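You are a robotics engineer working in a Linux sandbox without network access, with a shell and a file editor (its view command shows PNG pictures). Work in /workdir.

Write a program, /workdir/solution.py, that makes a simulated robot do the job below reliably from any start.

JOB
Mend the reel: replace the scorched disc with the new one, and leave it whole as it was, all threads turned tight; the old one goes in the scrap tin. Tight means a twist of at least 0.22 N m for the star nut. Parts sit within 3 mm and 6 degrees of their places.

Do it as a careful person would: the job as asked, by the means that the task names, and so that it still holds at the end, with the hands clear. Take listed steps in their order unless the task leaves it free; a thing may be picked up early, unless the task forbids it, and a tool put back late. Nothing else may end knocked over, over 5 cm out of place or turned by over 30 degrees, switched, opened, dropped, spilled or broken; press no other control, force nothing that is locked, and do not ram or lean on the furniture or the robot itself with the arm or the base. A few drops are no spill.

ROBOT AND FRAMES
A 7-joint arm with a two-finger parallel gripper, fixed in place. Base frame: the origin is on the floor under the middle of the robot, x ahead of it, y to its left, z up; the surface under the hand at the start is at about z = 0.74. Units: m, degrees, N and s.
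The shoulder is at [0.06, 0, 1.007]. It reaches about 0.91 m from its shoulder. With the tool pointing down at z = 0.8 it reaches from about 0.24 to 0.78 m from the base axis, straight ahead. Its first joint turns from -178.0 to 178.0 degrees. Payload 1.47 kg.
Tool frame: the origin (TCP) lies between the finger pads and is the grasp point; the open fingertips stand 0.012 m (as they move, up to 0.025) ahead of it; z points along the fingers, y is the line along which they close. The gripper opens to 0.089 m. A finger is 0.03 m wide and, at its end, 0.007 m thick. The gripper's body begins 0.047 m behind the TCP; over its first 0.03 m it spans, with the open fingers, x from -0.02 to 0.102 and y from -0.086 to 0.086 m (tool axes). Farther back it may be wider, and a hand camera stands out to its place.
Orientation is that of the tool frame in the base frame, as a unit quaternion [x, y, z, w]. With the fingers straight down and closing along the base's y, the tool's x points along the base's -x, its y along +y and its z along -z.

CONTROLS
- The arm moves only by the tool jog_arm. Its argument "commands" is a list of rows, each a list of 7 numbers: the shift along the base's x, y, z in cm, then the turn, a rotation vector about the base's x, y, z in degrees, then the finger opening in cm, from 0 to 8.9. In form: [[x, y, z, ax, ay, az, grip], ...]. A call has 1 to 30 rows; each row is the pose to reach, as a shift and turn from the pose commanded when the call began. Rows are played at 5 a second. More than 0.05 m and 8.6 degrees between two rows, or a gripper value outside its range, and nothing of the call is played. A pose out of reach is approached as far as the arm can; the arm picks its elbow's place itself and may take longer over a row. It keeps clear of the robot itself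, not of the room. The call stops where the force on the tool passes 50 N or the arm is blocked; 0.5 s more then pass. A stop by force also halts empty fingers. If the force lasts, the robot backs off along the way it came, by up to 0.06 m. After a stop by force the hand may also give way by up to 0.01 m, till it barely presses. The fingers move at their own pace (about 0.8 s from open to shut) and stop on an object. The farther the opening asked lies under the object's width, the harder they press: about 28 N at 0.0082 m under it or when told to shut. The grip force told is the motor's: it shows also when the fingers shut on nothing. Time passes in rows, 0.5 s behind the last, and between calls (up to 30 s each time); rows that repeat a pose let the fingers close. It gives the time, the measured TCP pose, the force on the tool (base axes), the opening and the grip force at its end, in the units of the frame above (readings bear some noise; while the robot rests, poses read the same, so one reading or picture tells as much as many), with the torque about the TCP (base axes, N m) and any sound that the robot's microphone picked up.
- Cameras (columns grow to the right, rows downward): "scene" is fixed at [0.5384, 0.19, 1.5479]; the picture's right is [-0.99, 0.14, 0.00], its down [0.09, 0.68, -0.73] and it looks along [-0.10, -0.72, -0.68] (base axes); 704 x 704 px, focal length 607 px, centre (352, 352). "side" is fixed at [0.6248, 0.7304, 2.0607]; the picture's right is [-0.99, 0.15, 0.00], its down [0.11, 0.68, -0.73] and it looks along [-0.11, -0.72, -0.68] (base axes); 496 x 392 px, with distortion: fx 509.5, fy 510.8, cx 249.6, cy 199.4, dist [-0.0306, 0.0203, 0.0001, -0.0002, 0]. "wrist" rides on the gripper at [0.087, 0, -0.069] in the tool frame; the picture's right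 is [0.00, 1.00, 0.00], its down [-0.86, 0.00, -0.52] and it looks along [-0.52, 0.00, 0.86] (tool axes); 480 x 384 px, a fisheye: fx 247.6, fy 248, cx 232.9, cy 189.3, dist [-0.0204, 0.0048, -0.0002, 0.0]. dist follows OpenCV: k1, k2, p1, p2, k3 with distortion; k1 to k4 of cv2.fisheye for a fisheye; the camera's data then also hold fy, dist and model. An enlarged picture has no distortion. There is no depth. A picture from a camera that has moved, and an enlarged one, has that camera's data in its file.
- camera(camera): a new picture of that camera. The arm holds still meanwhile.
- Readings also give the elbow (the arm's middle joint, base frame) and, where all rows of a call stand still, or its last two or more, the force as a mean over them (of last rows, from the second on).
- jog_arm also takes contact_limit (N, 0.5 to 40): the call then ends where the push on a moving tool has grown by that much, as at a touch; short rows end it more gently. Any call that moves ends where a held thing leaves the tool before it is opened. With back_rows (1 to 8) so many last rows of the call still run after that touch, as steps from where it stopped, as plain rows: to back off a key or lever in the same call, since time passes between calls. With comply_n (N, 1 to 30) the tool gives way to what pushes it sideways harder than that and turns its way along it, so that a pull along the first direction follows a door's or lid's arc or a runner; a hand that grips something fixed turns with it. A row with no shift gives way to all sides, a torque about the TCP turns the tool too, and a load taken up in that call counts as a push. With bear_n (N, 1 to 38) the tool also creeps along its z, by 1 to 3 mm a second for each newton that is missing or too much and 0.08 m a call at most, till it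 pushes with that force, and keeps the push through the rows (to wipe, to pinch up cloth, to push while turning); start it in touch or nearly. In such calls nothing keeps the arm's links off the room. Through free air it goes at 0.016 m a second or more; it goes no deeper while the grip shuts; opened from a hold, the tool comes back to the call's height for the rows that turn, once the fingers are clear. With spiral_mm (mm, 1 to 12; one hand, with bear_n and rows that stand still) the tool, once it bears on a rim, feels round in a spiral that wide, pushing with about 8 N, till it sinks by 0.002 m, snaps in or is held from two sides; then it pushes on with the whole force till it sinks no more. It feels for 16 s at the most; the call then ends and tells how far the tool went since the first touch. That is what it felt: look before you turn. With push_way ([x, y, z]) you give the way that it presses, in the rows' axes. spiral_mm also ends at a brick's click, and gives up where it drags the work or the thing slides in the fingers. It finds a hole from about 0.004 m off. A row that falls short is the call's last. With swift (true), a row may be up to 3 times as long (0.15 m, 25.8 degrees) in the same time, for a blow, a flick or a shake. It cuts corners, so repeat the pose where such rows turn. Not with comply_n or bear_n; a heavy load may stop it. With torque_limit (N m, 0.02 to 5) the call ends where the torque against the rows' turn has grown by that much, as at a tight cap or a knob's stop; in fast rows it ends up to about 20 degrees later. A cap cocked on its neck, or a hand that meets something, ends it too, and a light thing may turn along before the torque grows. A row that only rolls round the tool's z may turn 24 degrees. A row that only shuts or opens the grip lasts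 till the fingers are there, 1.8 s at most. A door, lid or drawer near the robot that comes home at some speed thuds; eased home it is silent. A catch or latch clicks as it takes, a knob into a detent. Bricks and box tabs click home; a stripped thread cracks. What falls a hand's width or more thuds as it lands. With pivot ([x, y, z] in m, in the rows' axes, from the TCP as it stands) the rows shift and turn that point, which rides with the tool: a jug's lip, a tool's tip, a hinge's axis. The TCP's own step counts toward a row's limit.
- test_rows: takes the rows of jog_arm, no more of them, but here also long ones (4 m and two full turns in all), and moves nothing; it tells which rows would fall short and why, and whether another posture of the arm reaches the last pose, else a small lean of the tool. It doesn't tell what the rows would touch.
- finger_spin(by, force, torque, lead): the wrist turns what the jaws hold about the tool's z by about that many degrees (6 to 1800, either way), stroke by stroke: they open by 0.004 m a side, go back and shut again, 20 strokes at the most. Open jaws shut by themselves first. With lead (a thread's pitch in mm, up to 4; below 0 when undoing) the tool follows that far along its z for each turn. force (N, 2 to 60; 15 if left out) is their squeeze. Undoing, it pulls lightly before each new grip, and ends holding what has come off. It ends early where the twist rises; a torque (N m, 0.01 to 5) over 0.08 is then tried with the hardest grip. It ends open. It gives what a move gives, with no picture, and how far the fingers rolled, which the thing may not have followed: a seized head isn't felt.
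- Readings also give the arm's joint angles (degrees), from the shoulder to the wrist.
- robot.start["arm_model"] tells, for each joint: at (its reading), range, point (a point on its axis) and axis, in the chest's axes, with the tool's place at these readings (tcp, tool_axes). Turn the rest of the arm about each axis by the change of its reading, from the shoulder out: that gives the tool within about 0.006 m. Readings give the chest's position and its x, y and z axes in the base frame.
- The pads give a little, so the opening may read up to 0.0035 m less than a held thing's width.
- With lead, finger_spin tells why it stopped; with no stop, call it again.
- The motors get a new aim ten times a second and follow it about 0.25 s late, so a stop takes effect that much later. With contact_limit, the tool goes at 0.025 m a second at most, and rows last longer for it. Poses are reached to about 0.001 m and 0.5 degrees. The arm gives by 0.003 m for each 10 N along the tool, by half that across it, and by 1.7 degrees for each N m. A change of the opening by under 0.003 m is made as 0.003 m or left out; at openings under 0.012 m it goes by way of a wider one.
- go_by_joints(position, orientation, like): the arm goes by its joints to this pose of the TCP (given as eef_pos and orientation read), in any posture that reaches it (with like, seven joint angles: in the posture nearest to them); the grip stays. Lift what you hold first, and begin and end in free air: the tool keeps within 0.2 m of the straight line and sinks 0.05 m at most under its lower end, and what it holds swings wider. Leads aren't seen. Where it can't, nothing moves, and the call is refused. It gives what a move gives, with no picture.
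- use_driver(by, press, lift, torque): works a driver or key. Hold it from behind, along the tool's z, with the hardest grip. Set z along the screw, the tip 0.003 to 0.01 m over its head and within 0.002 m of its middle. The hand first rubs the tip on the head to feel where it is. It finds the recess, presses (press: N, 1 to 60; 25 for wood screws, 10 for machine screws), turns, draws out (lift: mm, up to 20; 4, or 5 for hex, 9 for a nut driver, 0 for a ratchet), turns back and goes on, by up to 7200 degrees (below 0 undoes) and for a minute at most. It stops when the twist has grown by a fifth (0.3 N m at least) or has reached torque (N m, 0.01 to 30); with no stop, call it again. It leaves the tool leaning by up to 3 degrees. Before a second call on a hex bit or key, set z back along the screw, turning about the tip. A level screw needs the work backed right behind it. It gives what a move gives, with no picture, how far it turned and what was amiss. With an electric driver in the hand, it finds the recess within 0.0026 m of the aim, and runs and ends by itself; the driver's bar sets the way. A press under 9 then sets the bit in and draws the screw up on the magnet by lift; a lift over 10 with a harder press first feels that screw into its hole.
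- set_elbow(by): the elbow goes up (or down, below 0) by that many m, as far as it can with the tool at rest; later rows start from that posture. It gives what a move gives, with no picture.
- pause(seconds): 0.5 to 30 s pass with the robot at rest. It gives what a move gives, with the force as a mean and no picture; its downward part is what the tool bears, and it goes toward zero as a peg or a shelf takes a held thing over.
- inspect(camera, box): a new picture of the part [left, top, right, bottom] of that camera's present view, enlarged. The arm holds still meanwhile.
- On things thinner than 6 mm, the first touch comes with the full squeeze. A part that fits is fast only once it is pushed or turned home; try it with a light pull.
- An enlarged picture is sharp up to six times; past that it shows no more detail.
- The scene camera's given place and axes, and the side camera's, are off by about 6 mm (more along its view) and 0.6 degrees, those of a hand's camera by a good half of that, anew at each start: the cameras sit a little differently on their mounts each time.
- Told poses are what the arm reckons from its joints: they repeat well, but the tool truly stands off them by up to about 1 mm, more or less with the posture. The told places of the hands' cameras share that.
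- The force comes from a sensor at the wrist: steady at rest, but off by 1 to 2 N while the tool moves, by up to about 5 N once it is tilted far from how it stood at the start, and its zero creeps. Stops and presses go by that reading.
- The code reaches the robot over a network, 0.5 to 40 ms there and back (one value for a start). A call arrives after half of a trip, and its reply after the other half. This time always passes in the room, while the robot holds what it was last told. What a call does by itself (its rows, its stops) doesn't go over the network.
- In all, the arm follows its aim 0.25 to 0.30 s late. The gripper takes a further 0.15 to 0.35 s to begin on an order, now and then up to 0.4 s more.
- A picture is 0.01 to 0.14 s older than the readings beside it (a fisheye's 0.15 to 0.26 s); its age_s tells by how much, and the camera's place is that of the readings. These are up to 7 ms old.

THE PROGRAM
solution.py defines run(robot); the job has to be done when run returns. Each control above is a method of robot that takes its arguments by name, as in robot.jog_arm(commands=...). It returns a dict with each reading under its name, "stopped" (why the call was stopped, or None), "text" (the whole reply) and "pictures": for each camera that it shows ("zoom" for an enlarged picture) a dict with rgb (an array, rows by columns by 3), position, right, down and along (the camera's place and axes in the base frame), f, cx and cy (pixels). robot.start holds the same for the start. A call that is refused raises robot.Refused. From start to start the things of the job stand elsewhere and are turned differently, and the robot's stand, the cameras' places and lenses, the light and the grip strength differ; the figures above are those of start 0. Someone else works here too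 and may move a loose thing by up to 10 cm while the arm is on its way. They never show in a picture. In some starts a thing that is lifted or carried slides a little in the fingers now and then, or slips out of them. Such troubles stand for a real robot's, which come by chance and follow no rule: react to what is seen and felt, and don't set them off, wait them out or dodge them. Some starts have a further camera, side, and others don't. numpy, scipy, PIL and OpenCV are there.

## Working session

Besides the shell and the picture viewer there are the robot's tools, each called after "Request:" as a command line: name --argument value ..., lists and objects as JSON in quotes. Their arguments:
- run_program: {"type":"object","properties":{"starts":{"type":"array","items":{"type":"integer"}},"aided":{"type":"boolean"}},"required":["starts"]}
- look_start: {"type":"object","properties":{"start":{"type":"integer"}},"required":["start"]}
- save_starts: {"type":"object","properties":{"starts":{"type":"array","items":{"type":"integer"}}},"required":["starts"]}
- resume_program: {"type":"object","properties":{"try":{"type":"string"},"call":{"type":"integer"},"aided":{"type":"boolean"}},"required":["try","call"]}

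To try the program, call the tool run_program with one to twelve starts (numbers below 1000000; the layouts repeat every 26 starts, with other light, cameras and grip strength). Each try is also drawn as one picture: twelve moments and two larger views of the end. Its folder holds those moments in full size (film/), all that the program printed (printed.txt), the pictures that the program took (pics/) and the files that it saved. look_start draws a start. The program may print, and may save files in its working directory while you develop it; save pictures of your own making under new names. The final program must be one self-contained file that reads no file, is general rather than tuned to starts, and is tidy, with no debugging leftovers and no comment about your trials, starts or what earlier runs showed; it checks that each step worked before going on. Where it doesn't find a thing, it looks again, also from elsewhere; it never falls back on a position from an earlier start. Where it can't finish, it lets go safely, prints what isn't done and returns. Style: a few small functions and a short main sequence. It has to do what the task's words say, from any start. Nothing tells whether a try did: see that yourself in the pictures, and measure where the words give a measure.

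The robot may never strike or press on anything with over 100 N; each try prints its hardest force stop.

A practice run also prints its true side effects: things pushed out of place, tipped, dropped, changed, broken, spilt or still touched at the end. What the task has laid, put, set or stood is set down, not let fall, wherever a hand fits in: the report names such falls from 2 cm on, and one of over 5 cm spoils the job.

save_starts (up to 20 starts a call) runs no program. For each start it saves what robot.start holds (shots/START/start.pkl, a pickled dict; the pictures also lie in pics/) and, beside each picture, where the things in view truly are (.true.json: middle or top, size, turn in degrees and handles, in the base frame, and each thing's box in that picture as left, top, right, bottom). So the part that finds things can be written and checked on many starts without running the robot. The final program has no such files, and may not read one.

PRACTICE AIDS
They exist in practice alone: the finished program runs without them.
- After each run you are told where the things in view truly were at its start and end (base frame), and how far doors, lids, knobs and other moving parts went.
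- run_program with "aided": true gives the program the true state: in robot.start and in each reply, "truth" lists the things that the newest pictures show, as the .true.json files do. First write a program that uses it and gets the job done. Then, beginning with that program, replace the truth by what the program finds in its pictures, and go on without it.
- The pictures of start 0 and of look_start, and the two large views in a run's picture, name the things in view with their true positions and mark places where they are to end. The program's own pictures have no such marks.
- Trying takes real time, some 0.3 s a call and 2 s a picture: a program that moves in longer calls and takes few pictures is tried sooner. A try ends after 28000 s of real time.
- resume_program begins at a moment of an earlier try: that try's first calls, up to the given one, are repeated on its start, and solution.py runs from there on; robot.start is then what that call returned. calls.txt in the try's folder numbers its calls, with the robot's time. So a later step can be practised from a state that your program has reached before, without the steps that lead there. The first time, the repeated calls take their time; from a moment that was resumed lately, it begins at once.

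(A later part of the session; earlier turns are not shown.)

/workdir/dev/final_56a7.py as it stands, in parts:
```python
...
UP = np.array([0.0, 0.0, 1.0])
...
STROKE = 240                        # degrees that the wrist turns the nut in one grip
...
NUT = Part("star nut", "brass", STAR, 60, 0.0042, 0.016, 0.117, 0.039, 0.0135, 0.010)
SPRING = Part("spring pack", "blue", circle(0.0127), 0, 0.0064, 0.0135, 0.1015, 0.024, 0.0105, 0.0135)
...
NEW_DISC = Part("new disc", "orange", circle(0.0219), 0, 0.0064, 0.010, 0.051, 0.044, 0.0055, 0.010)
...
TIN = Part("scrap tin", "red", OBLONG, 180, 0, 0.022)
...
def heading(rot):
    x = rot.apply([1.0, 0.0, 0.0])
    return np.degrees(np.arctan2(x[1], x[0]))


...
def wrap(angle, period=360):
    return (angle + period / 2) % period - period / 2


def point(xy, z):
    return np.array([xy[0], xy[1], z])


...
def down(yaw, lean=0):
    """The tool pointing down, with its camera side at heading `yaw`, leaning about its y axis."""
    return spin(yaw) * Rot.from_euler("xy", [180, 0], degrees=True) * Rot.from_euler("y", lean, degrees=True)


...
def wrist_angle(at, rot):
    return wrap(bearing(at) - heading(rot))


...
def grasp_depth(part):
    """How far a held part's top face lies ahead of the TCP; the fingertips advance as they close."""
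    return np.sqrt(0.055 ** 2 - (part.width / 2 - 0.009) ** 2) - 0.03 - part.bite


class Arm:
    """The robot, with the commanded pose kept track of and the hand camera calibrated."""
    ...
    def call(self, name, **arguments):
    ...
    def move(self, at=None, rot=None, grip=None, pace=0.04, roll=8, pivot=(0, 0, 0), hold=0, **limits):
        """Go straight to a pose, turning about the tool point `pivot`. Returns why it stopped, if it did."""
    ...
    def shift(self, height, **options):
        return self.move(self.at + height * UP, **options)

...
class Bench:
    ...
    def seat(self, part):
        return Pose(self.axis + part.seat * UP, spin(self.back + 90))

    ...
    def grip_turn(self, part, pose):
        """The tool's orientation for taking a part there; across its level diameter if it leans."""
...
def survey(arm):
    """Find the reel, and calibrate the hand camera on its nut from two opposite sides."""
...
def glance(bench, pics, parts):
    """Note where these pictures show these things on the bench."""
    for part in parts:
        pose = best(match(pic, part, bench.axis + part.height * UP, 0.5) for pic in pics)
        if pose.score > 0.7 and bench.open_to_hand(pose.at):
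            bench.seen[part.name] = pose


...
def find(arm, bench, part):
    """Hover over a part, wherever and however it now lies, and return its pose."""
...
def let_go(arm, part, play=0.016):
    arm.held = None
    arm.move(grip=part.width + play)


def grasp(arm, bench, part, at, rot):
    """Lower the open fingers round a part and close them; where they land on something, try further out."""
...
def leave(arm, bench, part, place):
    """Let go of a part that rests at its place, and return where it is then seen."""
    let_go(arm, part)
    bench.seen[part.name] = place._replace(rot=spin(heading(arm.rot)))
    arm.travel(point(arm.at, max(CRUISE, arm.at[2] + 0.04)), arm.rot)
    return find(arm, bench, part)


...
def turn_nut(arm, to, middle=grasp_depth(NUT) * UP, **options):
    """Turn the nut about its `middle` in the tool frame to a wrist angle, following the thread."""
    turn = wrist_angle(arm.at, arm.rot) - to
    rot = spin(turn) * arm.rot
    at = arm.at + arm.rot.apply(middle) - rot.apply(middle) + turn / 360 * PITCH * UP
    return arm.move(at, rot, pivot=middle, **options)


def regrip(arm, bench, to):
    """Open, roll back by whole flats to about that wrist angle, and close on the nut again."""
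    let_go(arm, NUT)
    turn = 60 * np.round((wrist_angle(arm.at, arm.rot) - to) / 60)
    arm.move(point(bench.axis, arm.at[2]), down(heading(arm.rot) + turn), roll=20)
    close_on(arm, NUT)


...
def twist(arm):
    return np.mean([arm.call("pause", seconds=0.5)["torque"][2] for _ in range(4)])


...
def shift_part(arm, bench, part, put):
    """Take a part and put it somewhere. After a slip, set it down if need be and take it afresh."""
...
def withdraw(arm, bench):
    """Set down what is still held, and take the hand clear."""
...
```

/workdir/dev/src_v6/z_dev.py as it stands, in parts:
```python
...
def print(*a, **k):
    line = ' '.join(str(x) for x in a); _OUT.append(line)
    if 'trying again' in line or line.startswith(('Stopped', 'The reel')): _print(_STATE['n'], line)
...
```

```bash
cd /workdir; cat > dev/x_probe3.py <<'E'


def _nut(arm):
    for t in arm.reading.get('truth') or []:
        if t['name'] == 'star nut': return t.get('yaw')

STAR0 = [0]


def tighten(arm, zero):
    out = []
    done = False
    while wrist_angle(arm.at, arm.rot) < STROKE / 2 + 20:
        turn_nut(arm, wrist_angle(arm.at, arm.rot) + 4)
        first = arm.reading['torque'][2] - zero
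        tw = twist(arm) - zero
        y = _nut(arm)
        out.append('%+.0f:%.2f/%.2f%s' % (wrap(y - STAR0[0] - 15, 60) + 15, first, tw, '*' * (arm.reading['opening'] > NUT.width + 0.0005)))
        if arm.reading['opening'] > NUT.width + 0.0015 or tw > 0.45:
            done = True
            break
    print(' '.join(out[-13:]), 'grip', arm.reading['grasp_force'])
    return done


def run(robot):
    arm = Arm(robot)
    bench = survey(arm)
    STAR0[0] = _nut(arm)
    print('star', STAR0[0], round(bench.star, 1))
    glance(bench, robot.start["pictures"].values(), (TIN, NEW_DISC))
    shift_part(arm, bench, NUT, park)
    shift_part(arm, bench, SPRING, park)
    print('no spring')
    shift_part(arm, bench, NUT, screw_on)
    shift_part(arm, bench, NUT, park)
    shift_part(arm, bench, SPRING, fit)
    print('spring')
    shift_part(arm, bench, NUT, screw_on)
    withdraw(arm, bench)
E
cat dev/final_56a7.py dev/x_probe3.py > solution.py
```

```text
(no output)
```

Request:
run_program --starts '[87,84,76,78]' --aided true

```text
start 87: the program ran to its end; ended at 719 s after 457 calls; force stops 0; side effects: none; picture: runs/044_start87/film.png
truly, at the start (base frame, m): new disc middle [0.449, -0.453, 0.745], turned 146.0 degrees; reel spool middle [0.608, -0.325, 0.802], turned -135.0 degrees; thrust collar middle [0.608, -0.325, 0.823], turned -135.0 degrees; spring pack middle [0.608, -0.325, 0.834], turned -135.0 degrees; star nut middle [0.608, -0.325, 0.849], turned -135.0 degrees; scrap top [0.429, -0.624, 0.744], turned -130.0 degrees
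truly, at the end (base frame, m): new disc middle [0.449, -0.453, 0.745], turned 146.0 degrees; reel spool middle [0.608, -0.325, 0.802], turned -135.0 degrees; thrust collar middle [0.608, -0.325, 0.823], turned -135.0 degrees; spring pack middle [0.608, -0.325, 0.834], turned -135.0 degrees; star nut middle [0.608, -0.325, 0.849], turned 165.0 degrees; scrap top [0.429, -0.624, 0.744], turned -130.0 degrees; leaflet middle [0.865, -0.575, 0.873], turned -127.0 degrees; scrap tin middle [0.429, -0.624, 0.751], turned -130.0 degrees
star -135.0 45.2
no spring
-5:0.26/0.23 -9:0.25/0.21 -13:0.29/0.24 -13:0.56/0.52 grip 26.1
spring
+30:0.19/0.05 +26:0.20/0.03 +23:0.24/0.06 +19:0.27/0.12 +16:0.36/0.11 +12:0.43/0.15 +8:0.21/0.12 +5:0.61/0.27 +2:0.48/0.28 +1:0.54/0.34* +0:0.57/0.38* grip 28.1

start 84: the program ran to its end; ended at 715 s after 457 calls; force stops 0; side effects: none; picture: runs/044_start84/film.png
truly, at the start (base frame, m): new disc middle [0.61, -0.404, 0.745], turned -170.0 degrees; reel spool middle [0.714, -0.219, 0.802], turned -135.0 degrees; thrust collar middle [0.714, -0.219, 0.823], turned -135.0 degrees; spring pack middle [0.714, -0.219, 0.834], turned -135.0 degrees; star nut middle [0.714, -0.219, 0.849], turned -135.0 degrees; scrap top [0.493, -0.306, 0.744], turned 14.0 degrees; scrap tin middle [0.493, -0.306, 0.751], turned 14.0 degrees
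truly, at the end (base frame, m): new disc middle [0.61, -0.404, 0.745], turned -170.0 degrees; reel spool middle [0.714, -0.219, 0.802], turned -135.0 degrees; thrust collar middle [0.714, -0.219, 0.823], turned -135.0 degrees; spring pack middle [0.714, -0.219, 0.834], turned -155.0 degrees; star nut middle [0.714, -0.219, 0.849], turned -74.0 degrees; scrap top [0.493, -0.306, 0.744], turned 14.0 degrees; scrap tin middle [0.493, -0.306, 0.751], turned 14.0 degrees; leaflet middle [0.94, -0.454, 0.873], turned -119.0 degrees
star -135.0 45.3
no spring
-3:0.25/0.21 -6:0.28/0.24 -11:0.28/0.22 -13:0.50/0.41 -13:0.58/0.54* grip 23.5
spring
+30:0.14/0.05 +26:0.18/0.06 +23:0.27/0.07 +19:0.34/0.10 +15:0.40/0.10 +12:0.21/0.15 +8:0.52/0.17 +5:0.52/0.16 +2:0.69/0.29 +1:0.53/0.27* +1:0.65/0.36* grip 23.7

start 76: the program ran to its end; ended at 769 s after 488 calls; force stops 0; side effects: none; picture: runs/044_start76/film.png
truly, at the start (base frame, m): new disc middle [0.502, 0.146, 0.745], turned -125.0 degrees; reel spool middle [0.66, 0.35, 0.802], turned -90.0 degrees; thrust collar middle [0.66, 0.35, 0.823], turned -90.0 degrees; spring pack middle [0.66, 0.35, 0.834], turned -90.0 degrees; star nut middle [0.66, 0.35, 0.849], turned -90.0 degrees; scrap top [0.693, 0.143, 0.744], turned -56.0 degrees
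truly, at the end (base frame, m): new disc middle [0.502, 0.146, 0.745], turned -125.0 degrees; reel spool middle [0.66, 0.35, 0.802], turned -90.0 degrees; thrust collar middle [0.66, 0.35, 0.823], turned -90.0 degrees; spring pack middle [0.659, 0.35, 0.834], turned -109.0 degrees; star nut middle [0.66, 0.35, 0.849], turned -92.0 degrees; scrap top [0.693, 0.143, 0.744], turned -56.0 degrees; scrap tin middle [0.693, 0.143, 0.751], turned -56.0 degrees; leaflet middle [0.931, 0.352, 0.873], turned -87.0 degrees
star -90.0 30.3
no spring
-2:0.25/0.21 -6:0.30/0.21 -10:0.30/0.24 -12:0.58/0.57 grip 24.9
spring
the star nut did not catch the thread; trying again
+23:0.26/0.08 +20:0.20/0.12 +16:0.27/0.14 +12:0.39/0.14 +9:0.49/0.22 +5:0.37/0.28 +2:0.67/0.32* +0:0.57/0.27* -1:0.67/0.40* -2:0.62/0.41* grip 28.2

start 78: the program ran to its end; ended at 716 s after 462 calls; force stops 0; side effects: none; picture: runs/044_start78/film.png
truly, at the start (base frame, m): new disc middle [0.414, -0.455, 0.745], turned 172.0 degrees; reel spool middle [0.538, -0.396, 0.802], turned -135.0 degrees; thrust collar middle [0.538, -0.396, 0.823], turned -135.0 degrees; spring pack middle [0.538, -0.396, 0.834], turned -135.0 degrees; star nut middle [0.538, -0.396, 0.849], turned -135.0 degrees; scrap top [0.457, -0.653, 0.744], turned -98.0 degrees
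truly, at the end (base frame, m): new disc middle [0.414, -0.455, 0.745], turned 172.0 degrees; reel spool middle [0.538, -0.396, 0.802], turned -135.0 degrees; thrust collar middle [0.538, -0.396, 0.823], turned -135.0 degrees; spring pack middle [0.538, -0.395, 0.834], turned -135.0 degrees; star nut middle [0.538, -0.396, 0.849], turned 164.0 degrees; scrap top [0.457, -0.653, 0.744], turned -98.0 degrees; leaflet middle [0.798, -0.544, 0.873], turned -133.0 degrees; scrap tin middle [0.457, -0.653, 0.751], turned -98.0 degrees
star -135.0 44.7
no spring
-5:0.28/0.21 -9:0.29/0.22 -13:0.28/0.23 -13:0.58/0.53* grip 27.1
spring
+34:0.14/0.06 +30:0.21/0.07 +26:0.20/0.07 +23:0.29/0.07 +19:0.35/0.04 +15:0.40/0.09 grip 25.2
+11:0.47/0.17 +7:0.52/0.24 +4:0.67/0.34 +1:0.64/0.28* +0:0.36/0.29* -1:0.67/0.38* grip 28.1
```

```bash
cd /workdir; cat > dev/x_probe4.py <<'E'


def _nut(arm):
    for t in arm.reading.get('truth') or []:
        if t['name'] == 'star nut': return t.get('yaw')

STAR0 = [0]


def tighten(arm, zero):
    out = []
    y0 = _nut(arm)
    d0 = wrap(y0 - STAR0[0] - 25, 60) + 25
    t0 = arm.reading['t']
    tw = 0
    for n in range(110):
        if wrist_angle(arm.at, arm.rot) > STROKE / 2 + 45:
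            break
        step = 4 if tw < 0.15 else 2 if tw < 0.5 and arm.reading['opening'] < NUT.width + 0.002 else 0
        if step:
            turn_nut(arm, wrist_angle(arm.at, arm.rot) + step)
        first = arm.reading['torque'][2] - zero
        tw = arm.call('pause', seconds=0.5)['torque'][2] - zero
        if n % 3 == 0:
            out.append('%d|%+.0f:%.2f/%.2f(%.1f)' % (arm.reading['t'] - t0, d0 + wrap(_nut(arm) - y0), first, tw, 1000 * arm.reading['opening']))
    print(' '.join(out), 'grip', arm.reading['grasp_force'])
    return True


def run(robot):
    arm = Arm(robot)
    bench = survey(arm)
    STAR0[0] = _nut(arm)
    print('star', STAR0[0], round(bench.star, 1))
    glance(bench, robot.start["pictures"].values(), (TIN, NEW_DISC))
    pose = find(arm, bench, NUT)
    rot = bench.grip_turn(NUT, pose)
    zero = twist(arm)
    grasp(arm, bench, NUT, point(bench.axis, pose.at[2]) - rot.apply(grasp_depth(NUT) * UP), rot)
    regrip(arm, bench, -STROKE / 2)
    print('as found')
    tighten(arm, zero)
    leave(arm, bench, NUT, bench.seat(NUT))
    withdraw(arm, bench)
E
cat dev/final_56a7.py dev/x_probe4.py > solution.py
```

```text
(no output)
```

Request:
run_program --starts '[84,76]' --aided true

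```text
start 84: the program ran to its end; ended at 208 s after 208 calls; force stops 0; side effects: none; picture: runs/045_start84/film.png
truly, at the start (base frame, m): new disc middle [0.61, -0.404, 0.745], turned -170.0 degrees; reel spool middle [0.714, -0.219, 0.802], turned -135.0 degrees; thrust collar middle [0.714, -0.219, 0.823], turned -135.0 degrees; spring pack middle [0.714, -0.219, 0.834], turned -135.0 degrees; star nut middle [0.714, -0.219, 0.849], turned -135.0 degrees; scrap top [0.493, -0.306, 0.744], turned 14.0 degrees; scrap tin middle [0.493, -0.306, 0.751], turned 14.0 degrees
truly, at the end (base frame, m): new disc middle [0.61, -0.404, 0.745], turned -170.0 degrees; reel spool middle [0.714, -0.219, 0.802], turned -136.0 degrees; thrust collar middle [0.714, -0.219, 0.823], turned -136.0 degrees; spring pack middle [0.714, -0.219, 0.834], turned -136.0 degrees; star nut middle [0.714, -0.219, 0.849], turned 177.0 degrees; scrap top [0.493, -0.306, 0.744], turned 14.0 degrees; scrap tin middle [0.493, -0.306, 0.751], turned 14.0 degrees; leaflet middle [0.94, -0.454, 0.873], turned -119.0 degrees
star -135.0 45.2
as found
1|-4:0.14/0.05(39.1) 7|-15:0.22/0.07(39.1) 12|-27:0.38/0.25(39.1) 18|-32:0.41/0.32(39.1) 23|-37:0.50/0.39(39.4) 29|-38:0.58/0.31(40.5) 34|-39:0.37/0.29(41.1) 37|-40:0.24/0.13(41.1) 41|-41:0.44/0.15(42.2) 44|-41:0.33/0.19(41.5) 47|-41:0.34/0.20(41.5) 50|-41:0.35/0.21(41.5) 53|-42:0.34/0.32(41.5) 56|-42:0.36/0.14(41.5) 60|-42:0.21/0.38(42.5) 63|-43:0.39/0.18(42.8) 67|-43:0.41/0.33(43.5) 70|-43:0.28/0.26(43.5) 73|-43:0.27/0.21(43.5) 77|-43:0.43/0.10(43.5) 81|-43:0.19/0.01(43.9) 87|-43:0.12/-0.18(42.8) 92|-43:0.03/-0.17(40.1) 97|-44:0.53/0.50(39.4) 101|-44:0.53/0.43(40.1) 107|-45:0.64/0.39(41.1) 110|-46:0.45/0.33(41.1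) 113|-46:0.61/0.43(42.2) 116|-46:0.46/0.32(42.2) 120|-47:0.58/0.29(42.5) 123|-47:0.24/0.31(42.5) 126|-47:0.18/0.17(42.5) 130|-47:0.38/0.28(43.2) 134|-48:0.46/0.09(43.5) 139|-48:0.16/0.11(43.9) 144|-48:0.06/-0.16(42.5) 149|-48:0.04/-0.09(40.1) grip 21.4

start 76: the program ran to its end; ended at 183 s after 181 calls; force stops 0; side effects: none; picture: runs/045_start76/film.png
truly, at the start (base frame, m): new disc middle [0.502, 0.146, 0.745], turned -125.0 degrees; reel spool middle [0.66, 0.35, 0.802], turned -90.0 degrees; thrust collar middle [0.66, 0.35, 0.823], turned -90.0 degrees; spring pack middle [0.66, 0.35, 0.834], turned -90.0 degrees; star nut middle [0.66, 0.35, 0.849], turned -90.0 degrees; scrap top [0.693, 0.143, 0.744], turned -56.0 degrees
truly, at the end (base frame, m): new disc middle [0.502, 0.146, 0.745], turned -125.0 degrees; reel spool middle [0.66, 0.35, 0.802], turned -91.0 degrees; thrust collar middle [0.66, 0.35, 0.823], turned -91.0 degrees; spring pack middle [0.66, 0.35, 0.834], turned -91.0 degrees; star nut middle [0.66, 0.35, 0.849], turned -141.0 degrees; scrap top [0.693, 0.143, 0.744], turned -56.0 degrees; scrap tin middle [0.693, 0.143, 0.751], turned -56.0 degrees; leaflet middle [0.931, 0.352, 0.873], turned -87.0 degrees
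star -90.0 30.3
as found
1|-4:0.10/0.06(39.3) 7|-16:0.20/0.10(39.3) 12|-25:0.26/0.14(38.9) 17|-32:0.49/0.22(39.3) 24|-37:0.56/0.31(39.3) 29|-41:0.58/0.35(39.9) 34|-42:0.70/0.41(40.9) 38|-43:0.38/0.37(41.3) 41|-43:0.19/0.34(41.3) 44|-43:0.36/0.41(41.3) 47|-44:0.39/0.30(41.3) 51|-44:0.42/0.38(41.3) 54|-45:0.42/0.34(41.3) 57|-45:0.34/0.41(41.3) 60|-45:0.22/0.31(41.3) 63|-45:0.41/0.39(41.3) 66|-46:0.26/0.19(41.3) 70|-46:0.73/0.42(41.3) 73|-46:0.45/0.46(41.3) 76|-47:0.33/0.40(41.3) 79|-47:0.20/0.41(41.3) 82|-47:0.33/0.23(41.3) 85|-47:0.43/0.20(41.3) 88|-48:0.34/0.19(41.3) 92|-48:0.61/0.55(41.3) 95|-48:0.23/0.40(41.3) 98|-49:0.42/0.23(41.3) 101|-49:0.36/0.44(41.3) 104|-49:0.22/0.40(41.3) 107|-49:0.20/0.23(41.3) 110|-49:0.39/0.23(41.3) 113|-50:0.44/0.34(41.3) 116|-50:0.34/0.42(40.9) 120|-50:0.39/0.48(41.3) 123|-51:0.29/0.26(41.3) 126|-51:0.45/0.40(41.3) 129|-51:0.34/0.46(41.3) grip 28.2
```

```bash
cd /workdir; cp dev/final_56a7.py solution.py; for f in x_axial x_more x_spin; do echo "=== $f"; cat dev/$f.py; done; ls -d runs/02[5-9]* runs/03[0-2]*
```

```text
=== x_axial

def _nut(arm):
    for t in arm.reading.get('truth') or []:
        if t['name'] == 'star nut': return t.get('yaw')
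def grab(arm, bench):
    pose = find(arm, bench, NUT)
    rot = bench.grip_turn(NUT, pose)
    zero = twist(arm)
    grasp(arm, bench, NUT, point(bench.axis, pose.at[2]) - rot.apply(grasp_depth(NUT) * UP), rot)
    return zero
def series(arm, zero, label, step, n, limit=0.6):
    out = []
    for _ in range(n):
        turn_nut(arm, wrist_angle(arm.at, arm.rot) + step)
        first = arm.reading['torque'][2] - zero
        r = arm.call('pause', seconds=1.5)
        out.append('%.2f/%.2f@%s/F%.0f' % (first, r['torque'][2] - zero, _nut(arm), r['ft_force'][2]))
        if abs(r['torque'][2] - zero) > limit: break
    _print(label, ' '.join(out))
def _run(robot):
    arm = Arm(robot)
    bench = survey(arm)
    glance(bench, robot.start["pictures"].values(), (TIN, NEW_DISC))
    zero = grab(arm, bench)
    arm.shift(0.004, pace=0.001)
    series(arm, zero, 'spring, pulled', 5, 10)
    series(arm, zero, '  back', -10, 7)
    arm.shift(-0.010, pace=0.001)
    series(arm, zero, 'spring, pressed', 5, 14)
    series(arm, zero, '  back', -10, 7)
    let_go(arm, NUT); arm.shift(0.06)
    shift_part(arm, bench, NUT, park)
    shift_part(arm, bench, SPRING, park)
    shift_part(arm, bench, NUT, screw_on)
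    zero = grab(arm, bench)
    series(arm, zero, 'no spring, back', -8, 5)
    arm.shift(0.004, pace=0.001)
    series(arm, zero, 'no spring, pulled', 4, 24, 0.45)
    let_go(arm, NUT); arm.shift(0.06)
=== x_more

def _nut(arm):
    for t in arm.reading.get('truth') or []:
        if t['name'] == 'star nut': return t.get('yaw'), t.get('centre')
def further(arm, bench, label):
    pose = find(arm, bench, NUT)
    rot = bench.grip_turn(NUT, pose)
    zero = twist(arm)
    grasp(arm, bench, NUT, point(bench.axis, pose.at[2]) - rot.apply(grasp_depth(NUT) * UP), rot)
    out = ['from %s' % _nut(arm)[0]]
    for n in range(12):
        turn_nut(arm, wrist_angle(arm.at, arm.rot) + 2)
        first = arm.reading['torque'][2] - zero
        tw = twist(arm) - zero
        out.append('%.2f/%.2f@%s/o%.1f' % (first, tw, _nut(arm)[0], 1000 * arm.reading['opening']))
    _print(label, ' '.join(out))
    let_go(arm, NUT)
    arm.shift(0.08)
def _run(robot):
    arm = Arm(robot)
    bench = survey(arm)
    glance(bench, robot.start["pictures"].values(), (TIN, NEW_DISC))
    shift_part(arm, bench, NUT, park)
    shift_part(arm, bench, NUT, screw_on)
    further(arm, bench, 'further')
=== x_spin

def _nut(arm):
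    for t in arm.reading.get('truth') or []:
        if t['name'] == 'star nut': return t.get('yaw')
def grab(arm, bench):
    pose = find(arm, bench, NUT)
    rot = bench.grip_turn(NUT, pose)
    zero = twist(arm)
    grasp(arm, bench, NUT, point(bench.axis, pose.at[2]) - rot.apply(grasp_depth(NUT) * UP), rot)
    return zero
def _run(robot):
    arm = Arm(robot)
    bench = survey(arm)
    glance(bench, robot.start["pictures"].values(), (TIN, NEW_DISC))
    for torque in (0.22, 0.3, 0.45):
        grab(arm, bench)
        arm.held = None
        r = arm.call('finger_spin', by=180, torque=torque, lead=1.25)
        _print(torque, 'nut', _nut(arm), ' '.join(l for l in r['text'].split('\n') if not l.startswith(('t:','eef_pos','orientation','ft_force','mean force','opening','grasp_force','joint','elbow','chest', 'truth')))[:600])
        arm.at, arm.rot = arm.measured()
        arm.move(grip=0.06)
        arm.shift(0.06)
runs/025_start39
runs/025_start40
runs/025_start45
runs/025_start49
runs/026_start39
runs/026_start45
runs/027_start38
runs/027_start39
runs/027_start40
runs/027_start41
runs/027_start42
runs/027_start43
runs/027_start45
runs/027_start49
runs/028_start39
runs/028_start45
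runs/029_start39
runs/029_start45
runs/030_start38
runs/030_start40
runs/030_start43
runs/030_start45
runs/030_start47
runs/030_start49
runs/031_start38
runs/031_start40
runs/031_start41
runs/031_start44
runs/031_start46
runs/031_start47
runs/032_start35
runs/032_start38
runs/032_start44
runs/032_start47
runs/032_start50
runs/032_start51
runs/032_start52
runs/032_start53
```

```bash
cd /workdir; for r in 028_start39 028_start45 029_start39 029_start45; do echo "=== $r"; grep -a "spring,\|  back\|^0\.[0-9]* nut" runs/$r/printed.txt | cut -c1-700; done; grep -a -h "^further" runs/027_start4[05]/printed.txt | cut -c1-500
```

```text
=== 028_start39
0.22 nut -108.0 torque: [0.07, 0.0, -0.01] fingers rolled: 1.0 strokes: 2 stopped: the twist at the wrist rose to the torque asked for
0.3 nut -116.0 torque: [0.02, 0.02, -0.01] fingers rolled: 1.0 strokes: 2 stopped: the twist at the wrist rose to the torque asked for
0.45 nut -123.0 torque: [0.04, -0.02, -0.01] fingers rolled: 1.0 strokes: 2 stopped: the twist at the wrist rose to the torque asked for
=== 028_start45
0.22 nut -106.0 torque: [-0.03, 0.04, 0.01] fingers rolled: 1.0 strokes: 2 stopped: the twist at the wrist rose to the torque asked for
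0.3 nut -115.0 torque: [0.0, 0.0, 0.01] fingers rolled: 1.0 strokes: 2 stopped: the twist at the wrist rose to the torque asked for
0.45 nut -123.0 torque: [-0.05, 0.03, -0.01] fingers rolled: 1.0 strokes: 2 stopped: the twist at the wrist rose to the torque asked for
=== 029_start39
spring, pulled 0.14/0.04@-95.0/F-10 0.12/0.06@-100.0/F-8 0.22/0.09@-105.0/F-8 0.23/0.05@-110.0/F-11 0.26/0.12@-115.0/F-8 0.35/0.29@-119.0/F-9 0.34/0.25@-124.0/F-10 0.66/0.45@-128.0/F-9 0.71/0.41@-133.0/F-10 0.61/0.29@-136.0/F-9
  back -0.61/-0.19@-135.0/F-5 -0.59/-0.15@-128.0/F-3 -0.26/-0.11@-117.0/F-3 -0.15/-0.09@-107.0/F-5 -0.12/-0.08@-97.0/F-6 -0.08/-0.07@-87.0/F-6 -0.04/-0.05@-77.0/F-5
spring, pressed 0.02/0.00@-77.0/F8 0.08/0.05@-82.0/F8 0.11/0.02@-87.0/F9 0.13/0.03@-91.0/F9 0.14/0.04@-96.0/F9 0.16/0.08@-101.0/F8 0.20/0.08@-106.0/F6 0.27/0.12@-110.0/F8 0.32/0.12@-115.0/F6 0.35/0.18@-120.0/F8 0.51/0.17@-124.0/F7 0.64/0.36@-128.0/F7 0.54/0.28@-131.0/F7 0.66/0.39@-132.0/F5
  back -0.47/-0.21@-131.0/F5 -0.42/-0.23@-121.0/F6 -0.28/-0.07@-111.0/F6 -0.18/-0.09@-101.0/F3 -0.11/-0.05@-91.0/F4 -0.09/-0.05@-81.0/F4 -0.06/-0.04@-71.0/F6
no spring, back -0.27/-0.27@157.0/F-0 -0.18/-0.18@165.0/F-0 -0.10/-0.09@173.0/F-0 -0.03/-0.04@-179.0/F-0 -0.04/-0.03@-171.0/F-0
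no spring, pulled 0.03/0.03@-175.0/F-5 0.04/0.03@-179.0/F-5 0.04/0.03@177.0/F-5 0.07/0.07@173.0/F-5 0.12/0.12@169.0/F-5 0.17/0.13@165.0/F-5 0.22/0.21@162.0/F-5 0.27/0.25@157.0/F-6 0.29/0.27@154.0/F-5 0.28/0.27@150.0/F-6 0.67/0.56@149.0/F-12
=== 029_start45
spring, pulled 0.08/0.08@-95.0/F-12 0.17/0.05@-100.0/F-11 0.17/0.10@-105.0/F-13 0.28/0.02@-109.0/F-13 0.34/0.02@-114.0/F-13 0.28/0.01@-119.0/F-12 0.34/0.14@-123.0/F-10 0.65/0.05@-128.0/F-12 0.76/0.11@-132.0/F-11 0.84/0.47@-136.0/F-11
  back -0.58/-0.23@-131.0/F-9 -0.41/-0.24@-121.0/F-12 -0.18/-0.10@-111.0/F-12 -0.15/-0.07@-101.0/F-9 -0.12/-0.03@-90.0/F-12 -0.09/-0.07@-80.0/F-10 -0.07/-0.03@-70.0/F-11
spring, pressed 0.07/0.05@-75.0/F3 0.08/0.06@-80.0/F3 0.08/0.06@-85.0/F2 0.11/0.05@-90.0/F3 0.15/0.07@-95.0/F2 0.14/0.07@-99.0/F4 0.17/0.05@-104.0/F5 0.24/0.08@-109.0/F2 0.26/0.17@-114.0/F4 0.41/0.23@-118.0/F3 0.42/0.10@-122.0/F3 0.62/0.41@-126.0/F3 0.48/0.20@-129.0/F2 0.57/0.27@-130.0/F1
  back -0.43/-0.24@-129.0/F3 -0.41/-0.07@-120.0/F6 -0.27/-0.11@-110.0/F3 -0.18/-0.09@-100.0/F5 -0.12/-0.07@-90.0/F4 -0.10/-0.08@-80.0/F6 -0.09/-0.07@-70.0/F5
no spring, back -0.27/-0.23@-103.0/F0 -0.18/-0.17@-95.0/F0 -0.08/-0.05@-86.0/F0 -0.02/0.02@-78.0/F0 -0.03/-0.02@-71.0/F-0
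no spring, pulled 0.04/0.04@-75.0/F-8 0.04/0.03@-78.0/F-8 0.05/0.03@-82.0/F-8 0.09/0.07@-86.0/F-8 0.14/0.11@-90.0/F-8 0.17/0.14@-94.0/F-8 0.22/0.18@-98.0/F-8 0.27/0.24@-102.0/F-8 0.30/0.24@-105.0/F-8 0.31/0.28@-109.0/F-8 0.76/0.71@-111.0/F-8
further from 34.0 0.53/0.20@34.0/o39.2 0.63/0.19@33.0/o39.2 0.63/0.29@33.0/o39.6 0.58/0.29@32.0/o40.0 0.65/0.28@31.0/o40.0 0.65/0.40@31.0/o40.5 0.63/0.39@30.0/o40.7 0.65/0.46@29.0/o41.1 0.75/0.36@29.0/o41.1 0.70/0.28@28.0/o41.6 0.71/0.39@27.0/o42.0 0.37/0.30@27.0/o42.5
further from 21.0 0.49/0.24@20.0/o39.3 0.41/0.23@20.0/o39.3 0.45/0.26@18.0/o39.5 0.60/0.34@17.0/o39.5 0.66/0.35@17.0/o40.0 0.66/0.39@16.0/o40.0 0.64/0.35@15.0/o40.5 0.71/0.38@14.0/o40.8 0.71/0.28@14.0/o41.3 0.72/0.51@13.0/o41.3 0.80/0.42@12.0/o41.5 0.72/0.29@12.0/o42.0
```

```bash
cd /workdir; cat > dev/x_probe5.py <<'E'


def _nut(arm):
    for t in arm.reading.get('truth') or []:
        if t['name'] == 'star nut': return t.get('yaw')


def run(robot):
    arm = Arm(robot)
    bench = survey(arm)
    y0 = _nut(arm)
    dev = lambda: wrap(y0 - _nut(arm))
    glance(bench, robot.start["pictures"].values(), (TIN, NEW_DISC))
    pose = find(arm, bench, NUT)
    rot = bench.grip_turn(NUT, pose)
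    zero = twist(arm)
    at0 = point(bench.axis, pose.at[2]) - rot.apply(grasp_depth(NUT) * UP)
    grasp(arm, bench, NUT, at0, rot)
    h0 = heading(rot)

    def align():
        let_go(arm, NUT)
        arm.move(at0, down(h0 - dev()), roll=20)
        arm.move(grip=NUT.width - 0.01, hold=1)

    def turn(by, roll, **o):
        turn_nut(arm, wrist_angle(arm.at, arm.rot) + by, roll=roll, **o)
        return '%+.0f(%.2f,o%.1f,F%.0f)' % (dev(), arm.reading['torque'][2] - zero, 1000 * arm.reading['opening'], arm.reading['ft_force'][2])

    def reset():
        for _ in range(3):
            align()
            if dev() < 8: break
            turn(-dev(), 8)
        return dev()

    def method(label, body):
        d = reset(); t = arm.reading['t']
        out = body()
        print(label, 'from', d, ' '.join(out), 'in %.0f s' % (arm.reading['t'] - t), [l for l in arm.reading['text'].splitlines() if 'sound' in l])

    def rounds(n, by, roll, pull=0.0):
        out = []
        for k in range(n):
            if k: align()
            if pull: arm.shift(pull, pace=0.002)
            if not k: turn(36 - dev(), 8)
            out.append(turn(by, roll))
        return out

    print('grip', arm.reading['grasp_force'])
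    method('fast', lambda: [turn(66 - dev(), 23)] + [(align(), turn(22, 23))[1] for _ in range(2)])
    method('medium', lambda: rounds(4, 20, 4))
    method('slow', lambda: rounds(4, 20, 0.7))
    method('slow, pulled', lambda: rounds(4, 20, 0.7, 0.005))
    method('medium, pulled', lambda: rounds(4, 20, 4, 0.005))
    method('crawl', lambda: rounds(3, 18, 0.2))
    let_go(arm, NUT)
    withdraw(arm, bench)
E
cat dev/final_56a7.py dev/x_probe5.py > solution.py
```

```text
(no output)
```

Request:
run_program --starts '[84,76,87]' --aided true

```text
start 84: the program crashed; ended at 157 s after 106 calls; force stops 0; side effects: none; picture: runs/046_start84/film.png
truly, at the start (base frame, m): new disc middle [0.61, -0.404, 0.745], turned -170.0 degrees; reel spool middle [0.714, -0.219, 0.802], turned -135.0 degrees; thrust collar middle [0.714, -0.219, 0.823], turned -135.0 degrees; spring pack middle [0.714, -0.219, 0.834], turned -135.0 degrees; star nut middle [0.714, -0.219, 0.849], turned -135.0 degrees; scrap top [0.493, -0.306, 0.744], turned 14.0 degrees; scrap tin middle [0.493, -0.306, 0.751], turned 14.0 degrees
truly, at the end (base frame, m): new disc middle [0.61, -0.404, 0.745], turned -170.0 degrees; reel spool middle [0.714, -0.219, 0.802], turned -135.0 degrees; thrust collar middle [0.714, -0.219, 0.823], turned -136.0 degrees; spring pack middle [0.714, -0.219, 0.834], turned -136.0 degrees; star nut middle [0.714, -0.219, 0.849], turned -175.0 degrees; scrap top [0.493, -0.306, 0.744], turned 14.0 degrees; scrap tin middle [0.493, -0.306, 0.751], turned 14.0 degrees; leaflet middle [0.94, -0.454, 0.873], turned -119.0 degrees
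grip 21.5
fast from 0.0 +45(0.43,o43.2,F0) +46(0.45,o43.2,F1) +46(0.50,o43.2,F0) in 10 s []
medium from 0.0 +41(0.57,o42.2,F-0) +42(0.55,o42.8,F-0) +42(0.53,o42.8,F-0) +43(0.33,o42.8,F-0) in 20 s []
slow from 1.0 +40(0.54,o42.5,F0) +42(0.53,o42.8,F0) +44(0.49,o42.8,F0) +46(0.49,o42.8,F0) in 38 s []
Traceback (most recent call last):
  File "solution.py", line 1069, in run
    method('slow, pulled', lambda: rounds(4, 20, 0.7, 0.005))
    ~~~~~~^^^^^^^^^^^^^^^^^^^^^^^^^^^^^^^^^^^^^^^^^^^^^^^^^^^
  File "solution.py", line 1053, in method
    out = body()
  File "solution.py", line 1069, in <lambda>
    method('slow, pulled', lambda: rounds(4, 20, 0.7, 0.005))
                                   ~~~~~~^^^^^^^^^^^^^^^^^^^
  File "solution.py", line 1059, in rounds
    if k: align()
          ~~~~~^^
  File "solution.py", line 1037, in align
    arm.move(at0, down(h0 - dev()), roll=20)
    ~~~~~~~~^^^^^^^^^^^^^^^^^^^^^^^^^^^^^^^^
  File "solution.py", line 411, in move
    reply = self.call("jog_arm", commands=np.array(rows).tolist(), **limits)
  File "solution.py", line 368, in call
    reply = getattr(self.robot, name)(**arguments)
Refused: row 1 steps farther than a row can; nothing moved

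start 76: the program crashed; ended at 196 s after 121 calls; force stops 0; side effects: none; picture: runs/046_start76/film.png
truly, at the start (base frame, m): new disc middle [0.502, 0.146, 0.745], turned -125.0 degrees; reel spool middle [0.66, 0.35, 0.802], turned -90.0 degrees; thrust collar middle [0.66, 0.35, 0.823], turned -90.0 degrees; spring pack middle [0.66, 0.35, 0.834], turned -90.0 degrees; star nut middle [0.66, 0.35, 0.849], turned -90.0 degrees; scrap top [0.693, 0.143, 0.744], turned -56.0 degrees
truly, at the end (base frame, m): new disc middle [0.502, 0.146, 0.745], turned -125.0 degrees; reel spool middle [0.66, 0.35, 0.802], turned -90.0 degrees; thrust collar middle [0.66, 0.35, 0.823], turned -90.0 degrees; spring pack middle [0.66, 0.35, 0.834], turned -90.0 degrees; star nut middle [0.66, 0.35, 0.849], turned -145.0 degrees; scrap top [0.693, 0.143, 0.744], turned -56.0 degrees; scrap tin middle [0.693, 0.143, 0.751], turned -56.0 degrees; leaflet middle [0.931, 0.352, 0.873], turned -87.0 degrees
grip 25.4
fast from 0.0 +50(0.45,o42.2,F0) +50(0.48,o43.2,F-0) +50(0.38,o43.2,F0) in 13 s []
medium from 49.0 +49(0.50,o42.9,F0) +49(0.52,o42.9,F0) +50(0.53,o42.9,F-2) +50(0.53,o42.9,F0) in 20 s []
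slow from 49.0 +50(0.64,o42.2,F-2) +52(0.53,o42.9,F2) +53(0.48,o42.9,F0) +55(0.52,o42.9,F-0) in 40 s []
Traceback (most recent call last):
  File "solution.py", line 1069, in run
    method('slow, pulled', lambda: rounds(4, 20, 0.7, 0.005))
    ~~~~~~^^^^^^^^^^^^^^^^^^^^^^^^^^^^^^^^^^^^^^^^^^^^^^^^^^^
  File "solution.py", line 1053, in method
    out = body()
  File "solution.py", line 1069, in <lambda>
    method('slow, pulled', lambda: rounds(4, 20, 0.7, 0.005))
                                   ~~~~~~^^^^^^^^^^^^^^^^^^^
  File "solution.py", line 1059, in rounds
    if k: align()
          ~~~~~^^
  File "solution.py", line 1037, in align
    arm.move(at0, down(h0 - dev()), roll=20)
    ~~~~~~~~^^^^^^^^^^^^^^^^^^^^^^^^^^^^^^^^
  File "solution.py", line 411, in move
    reply = self.call("jog_arm", commands=np.array(rows).tolist(), **limits)
  File "solution.py", line 368, in call
    reply = getattr(self.robot, name)(**arguments)
Refused: row 1 steps farther than a row can; nothing moved

start 87: the program crashed; ended at 171 s after 109 calls; force stops 0; side effects: none; picture: runs/046_start87/film.png
truly, at the start (base frame, m): new disc middle [0.449, -0.453, 0.745], turned 146.0 degrees; reel spool middle [0.608, -0.325, 0.802], turned -135.0 degrees; thrust collar middle [0.608, -0.325, 0.823], turned -135.0 degrees; spring pack middle [0.608, -0.325, 0.834], turned -135.0 degrees; star nut middle [0.608, -0.325, 0.849], turned -135.0 degrees; scrap top [0.429, -0.624, 0.744], turned -130.0 degrees
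truly, at the end (base frame, m): new disc middle [0.449, -0.453, 0.745], turned 146.0 degrees; reel spool middle [0.608, -0.325, 0.802], turned -135.0 degrees; thrust collar middle [0.608, -0.325, 0.823], turned -136.0 degrees; spring pack middle [0.608, -0.325, 0.834], turned -136.0 degrees; star nut middle [0.608, -0.325, 0.849], turned -176.0 degrees; scrap top [0.429, -0.624, 0.744], turned -130.0 degrees; leaflet middle [0.865, -0.575, 0.873], turned -127.0 degrees; scrap tin middle [0.429, -0.624, 0.751], turned -130.0 degrees
grip 25.6
fast from 0.0 +47(0.44,o42.9,F0) +47(0.50,o43.3,F-0) +47(0.48,o43.3,F0) in 10 s []
medium from 1.0 +42(0.60,o41.4,F-0) +43(0.56,o42.9,F-0) +44(0.53,o42.9,F-0) +44(0.51,o42.9,F-2) in 23 s []
slow from 1.0 +41(0.61,o42.2,F0) +44(0.29,o42.9,F-0) +45(0.30,o42.9,F-2) +47(0.46,o42.9,F0) in 41 s []
Traceback (most recent call last):
  File "solution.py", line 1069, in run
    method('slow, pulled', lambda: rounds(4, 20, 0.7, 0.005))
    ~~~~~~^^^^^^^^^^^^^^^^^^^^^^^^^^^^^^^^^^^^^^^^^^^^^^^^^^^
  File "solution.py", line 1053, in method
    out = body()
  File "solution.py", line 1069, in <lambda>
    method('slow, pulled', lambda: rounds(4, 20, 0.7, 0.005))
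                                   ~~~~~~^^^^^^^^^^^^^^^^^^^
  File "solution.py", line 1059, in rounds
    if k: align()
          ~~~~~^^
  File "solution.py", line 1037, in align
    arm.move(at0, down(h0 - dev()), roll=20)
    ~~~~~~~~^^^^^^^^^^^^^^^^^^^^^^^^^^^^^^^^
  File "solution.py", line 411, in move
    reply = self.call("jog_arm", commands=np.array(rows).tolist(), **limits)
  File "solution.py", line 368, in call
    reply = getattr(self.robot, name)(**arguments)
Refused: row 1 steps farther than a row can; nothing moved
```

```bash
cd /workdir; cp dev/final_56a7.py solution.py
```

```text
(no output)
```

```bash
cd /workdir; cat > dev/x_probe6.py <<'E'


def _nut(arm):
    for t in arm.reading.get('truth') or []:
        if t['name'] == 'star nut': return t.get('yaw')


def run(robot):
    arm = Arm(robot)
    bench = survey(arm)
    y0 = _nut(arm)
    dev = lambda: wrap(y0 - _nut(arm))
    glance(bench, robot.start["pictures"].values(), (TIN, NEW_DISC))
    pose = find(arm, bench, NUT)
    rot = bench.grip_turn(NUT, pose)
    zero = twist(arm)
    at0 = point(bench.axis, pose.at[2]) - rot.apply(grasp_depth(NUT) * UP)
    grasp(arm, bench, NUT, at0, rot)
    w0 = wrist_angle(arm.at, arm.rot)
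    width = arm.reading['opening']
    print('grip', arm.reading['grasp_force'], width)
    turn_nut(arm, w0 + 25)
    t0 = arm.reading['t']
    out = []
    for k in range(16):
        peak = 0
        for n in range(20):
            turn_nut(arm, wrist_angle(arm.at, arm.rot) + 2, roll=0.3)
            peak = max(peak, arm.reading['torque'][2] - zero)
            if arm.reading['opening'] > width + 0.0025: break
        a = wrist_angle(arm.at, arm.rot) - w0
        d, tw = dev(), twist(arm) - zero
        turn_nut(arm, w0 + a - 14, roll=4)
        out.append('%ds w%.0f n%.0f %.2f/%.2f back:n%.0f %.2f o%.1f' % (arm.reading['t'] - t0, a, d, peak, tw, dev(), arm.reading['torque'][2] - zero, 1000 * (arm.reading['opening'] - width)))
    print(' | '.join(out))
    leave(arm, bench, NUT, bench.seat(NUT))
    withdraw(arm, bench)
E
cat dev/final_56a7.py dev/x_probe6.py > solution.py
```

```text
(no output)
```

Request:
run_program --starts '[84,76,87]' --aided true

```text
start 84: the program ran to its end; ended at 410 s after 262 calls; force stops 0; side effects: none; picture: runs/047_start84/film.png
truly, at the start (base frame, m): new disc middle [0.61, -0.404, 0.745], turned -170.0 degrees; reel spool middle [0.714, -0.219, 0.802], turned -135.0 degrees; thrust collar middle [0.714, -0.219, 0.823], turned -135.0 degrees; spring pack middle [0.714, -0.219, 0.834], turned -135.0 degrees; star nut middle [0.714, -0.219, 0.849], turned -135.0 degrees; scrap top [0.493, -0.306, 0.744], turned 14.0 degrees; scrap tin middle [0.493, -0.306, 0.751], turned 14.0 degrees
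truly, at the end (base frame, m): new disc middle [0.61, -0.404, 0.745], turned -170.0 degrees; reel spool middle [0.714, -0.219, 0.802], turned -136.0 degrees; thrust collar middle [0.714, -0.219, 0.823], turned -137.0 degrees; spring pack middle [0.714, -0.219, 0.834], turned -138.0 degrees; star nut middle [0.714, -0.219, 0.849], turned 154.0 degrees; scrap top [0.493, -0.306, 0.744], turned 14.0 degrees; scrap tin middle [0.493, -0.306, 0.751], turned 14.0 degrees; leaflet middle [0.94, -0.454, 0.873], turned -119.0 degrees
grip 21.6 0.0391
37s w57 n42 0.64/0.35 back:n43 -0.33 o0.0 | 60s w61 n46 0.71/0.34 back:n47 -0.34 o0.0 | 83s w65 n50 0.69/0.29 back:n50 -0.29 o0.0 | 104s w67 n53 0.64/0.33 back:n53 -0.35 o0.0 | 126s w69 n55 0.71/0.30 back:n55 -0.35 o0.0 | 149s w73 n57 0.68/0.33 back:n57 -0.08 o0.0 | 170s w75 n59 0.69/0.33 back:n60 -0.23 o0.0 | 191s w77 n61 0.68/0.27 back:n61 -0.01 o0.0 | 211s w77 n63 0.65/0.23 back:n63 -0.33 o0.0 | 233s w79 n64 0.68/0.33 back:n64 -0.23 o0.0 | 254s w81 n66 0.69/0.31 back:n66 -0.24 o0.0 | 273s w81 n67 0.70/0.36 back:n67 -0.38 o0.0 | 295s w83 n68 0.69/0.36 back:n68 -0.21 o0.0 | 316s w85 n69 0.70/0.48 back:n69 -0.23 o0.0 | 335s w85 n70 0.69/0.32 back:n70 -0.17 o0.0 | 357s w87 n71 0.69/0.39 back:n71 -0.28 o0.0

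start 76: the program ran to its end; ended at 413 s after 264 calls; force stops 0; side effects: none; picture: runs/047_start76/film.png
truly, at the start (base frame, m): new disc middle [0.502, 0.146, 0.745], turned -125.0 degrees; reel spool middle [0.66, 0.35, 0.802], turned -90.0 degrees; thrust collar middle [0.66, 0.35, 0.823], turned -90.0 degrees; spring pack middle [0.66, 0.35, 0.834], turned -90.0 degrees; star nut middle [0.66, 0.35, 0.849], turned -90.0 degrees; scrap top [0.693, 0.143, 0.744], turned -56.0 degrees
truly, at the end (base frame, m): new disc middle [0.502, 0.146, 0.745], turned -125.0 degrees; reel spool middle [0.66, 0.35, 0.802], turned -91.0 degrees; thrust collar middle [0.66, 0.35, 0.823], turned -92.0 degrees; spring pack middle [0.66, 0.35, 0.834], turned -93.0 degrees; star nut middle [0.66, 0.35, 0.849], turned -165.0 degrees; scrap top [0.693, 0.143, 0.744], turned -56.0 degrees; scrap tin middle [0.693, 0.143, 0.751], turned -56.0 degrees; leaflet middle [0.931, 0.352, 0.873], turned -87.0 degrees
grip 25.4 0.0393
42s w61 n46 0.79/0.43 back:n46 -0.38 o0.0 | 65s w65 n50 0.73/0.39 back:n50 -0.36 o0.0 | 88s w69 n54 0.74/0.37 back:n54 -0.24 o0.0 | 110s w71 n56 0.69/0.41 back:n57 -0.32 o0.0 | 131s w73 n59 0.76/0.40 back:n59 -0.40 o0.0 | 154s w77 n61 0.76/0.24 back:n61 -0.29 o0.0 | 175s w79 n63 0.76/0.38 back:n63 -0.24 o0.0 | 196s w81 n65 0.73/0.37 back:n65 -0.18 o0.0 | 215s w81 n67 0.78/0.38 back:n67 -0.32 o0.0 | 236s w83 n68 0.72/0.45 back:n68 -0.27 o0.0 | 258s w85 n69 0.71/0.42 back:n70 -0.21 o0.0 | 277s w85 n71 0.76/0.48 back:n71 -0.35 o0.0 | 298s w87 n72 0.77/0.37 back:n72 -0.27 o0.0 | 318s w87 n73 0.72/0.40 back:n73 -0.41 o0.0 | 339s w89 n74 0.74/0.40 back:n74 -0.24 o0.0 | 360s w91 n75 0.70/0.35 back:n75 -0.09 o0.0

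start 87: the program ran to its end; ended at 409 s after 261 calls; force stops 0; side effects: none; picture: runs/047_start87/film.png
truly, at the start (base frame, m): new disc middle [0.449, -0.453, 0.745], turned 146.0 degrees; reel spool middle [0.608, -0.325, 0.802], turned -135.0 degrees; thrust collar middle [0.608, -0.325, 0.823], turned -135.0 degrees; spring pack middle [0.608, -0.325, 0.834], turned -135.0 degrees; star nut middle [0.608, -0.325, 0.849], turned -135.0 degrees; scrap top [0.429, -0.624, 0.744], turned -130.0 degrees
truly, at the end (base frame, m): new disc middle [0.449, -0.453, 0.745], turned 146.0 degrees; reel spool middle [0.608, -0.325, 0.802], turned -136.0 degrees; thrust collar middle [0.608, -0.325, 0.823], turned -137.0 degrees; spring pack middle [0.608, -0.325, 0.834], turned -138.0 degrees; star nut middle [0.608, -0.325, 0.849], turned 154.0 degrees; scrap top [0.429, -0.624, 0.744], turned -130.0 degrees; leaflet middle [0.865, -0.575, 0.873], turned -127.0 degrees; scrap tin middle [0.429, -0.624, 0.751], turned -130.0 degrees
grip 25.8 0.0388
35s w55 n41 0.65/0.34 back:n42 -0.43 o0.3 | 59s w59 n46 0.67/0.42 back:n46 -0.54 o0.3 | 82s w63 n49 0.69/0.47 back:n50 -0.27 o0.3 | 103s w65 n52 0.71/0.54 back:n53 -0.56 o0.3 | 126s w69 n55 0.69/0.41 back:n55 -0.38 o0.3 | 148s w71 n57 0.72/0.47 back:n58 -0.47 o0.0 | 169s w73 n59 0.73/0.40 back:n60 -0.40 o0.0 | 190s w75 n61 0.71/0.50 back:n62 -0.41 o0.0 | 211s w77 n63 0.68/0.48 back:n63 -0.37 o0.3 | 231s w77 n64 0.73/0.37 back:n65 -0.56 o0.3 | 252s w79 n66 0.65/0.59 back:n66 -0.44 o0.3 | 273s w81 n67 0.70/0.54 back:n67 -0.37 o0.0 | 292s w81 n68 0.70/0.52 back:n68 -0.54 o0.3 | 314s w83 n69 0.65/0.47 back:n70 -0.39 o0.0 | 333s w83 n70 0.69/0.44 back:n70 -0.51 o0.3 | 354s w85 n71 0.74/0.41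 back:n71 -0.40 o0.0
```

```bash
cd /workdir; cp dev/final_56a7.py solution.py
```

```text
(no output)
```

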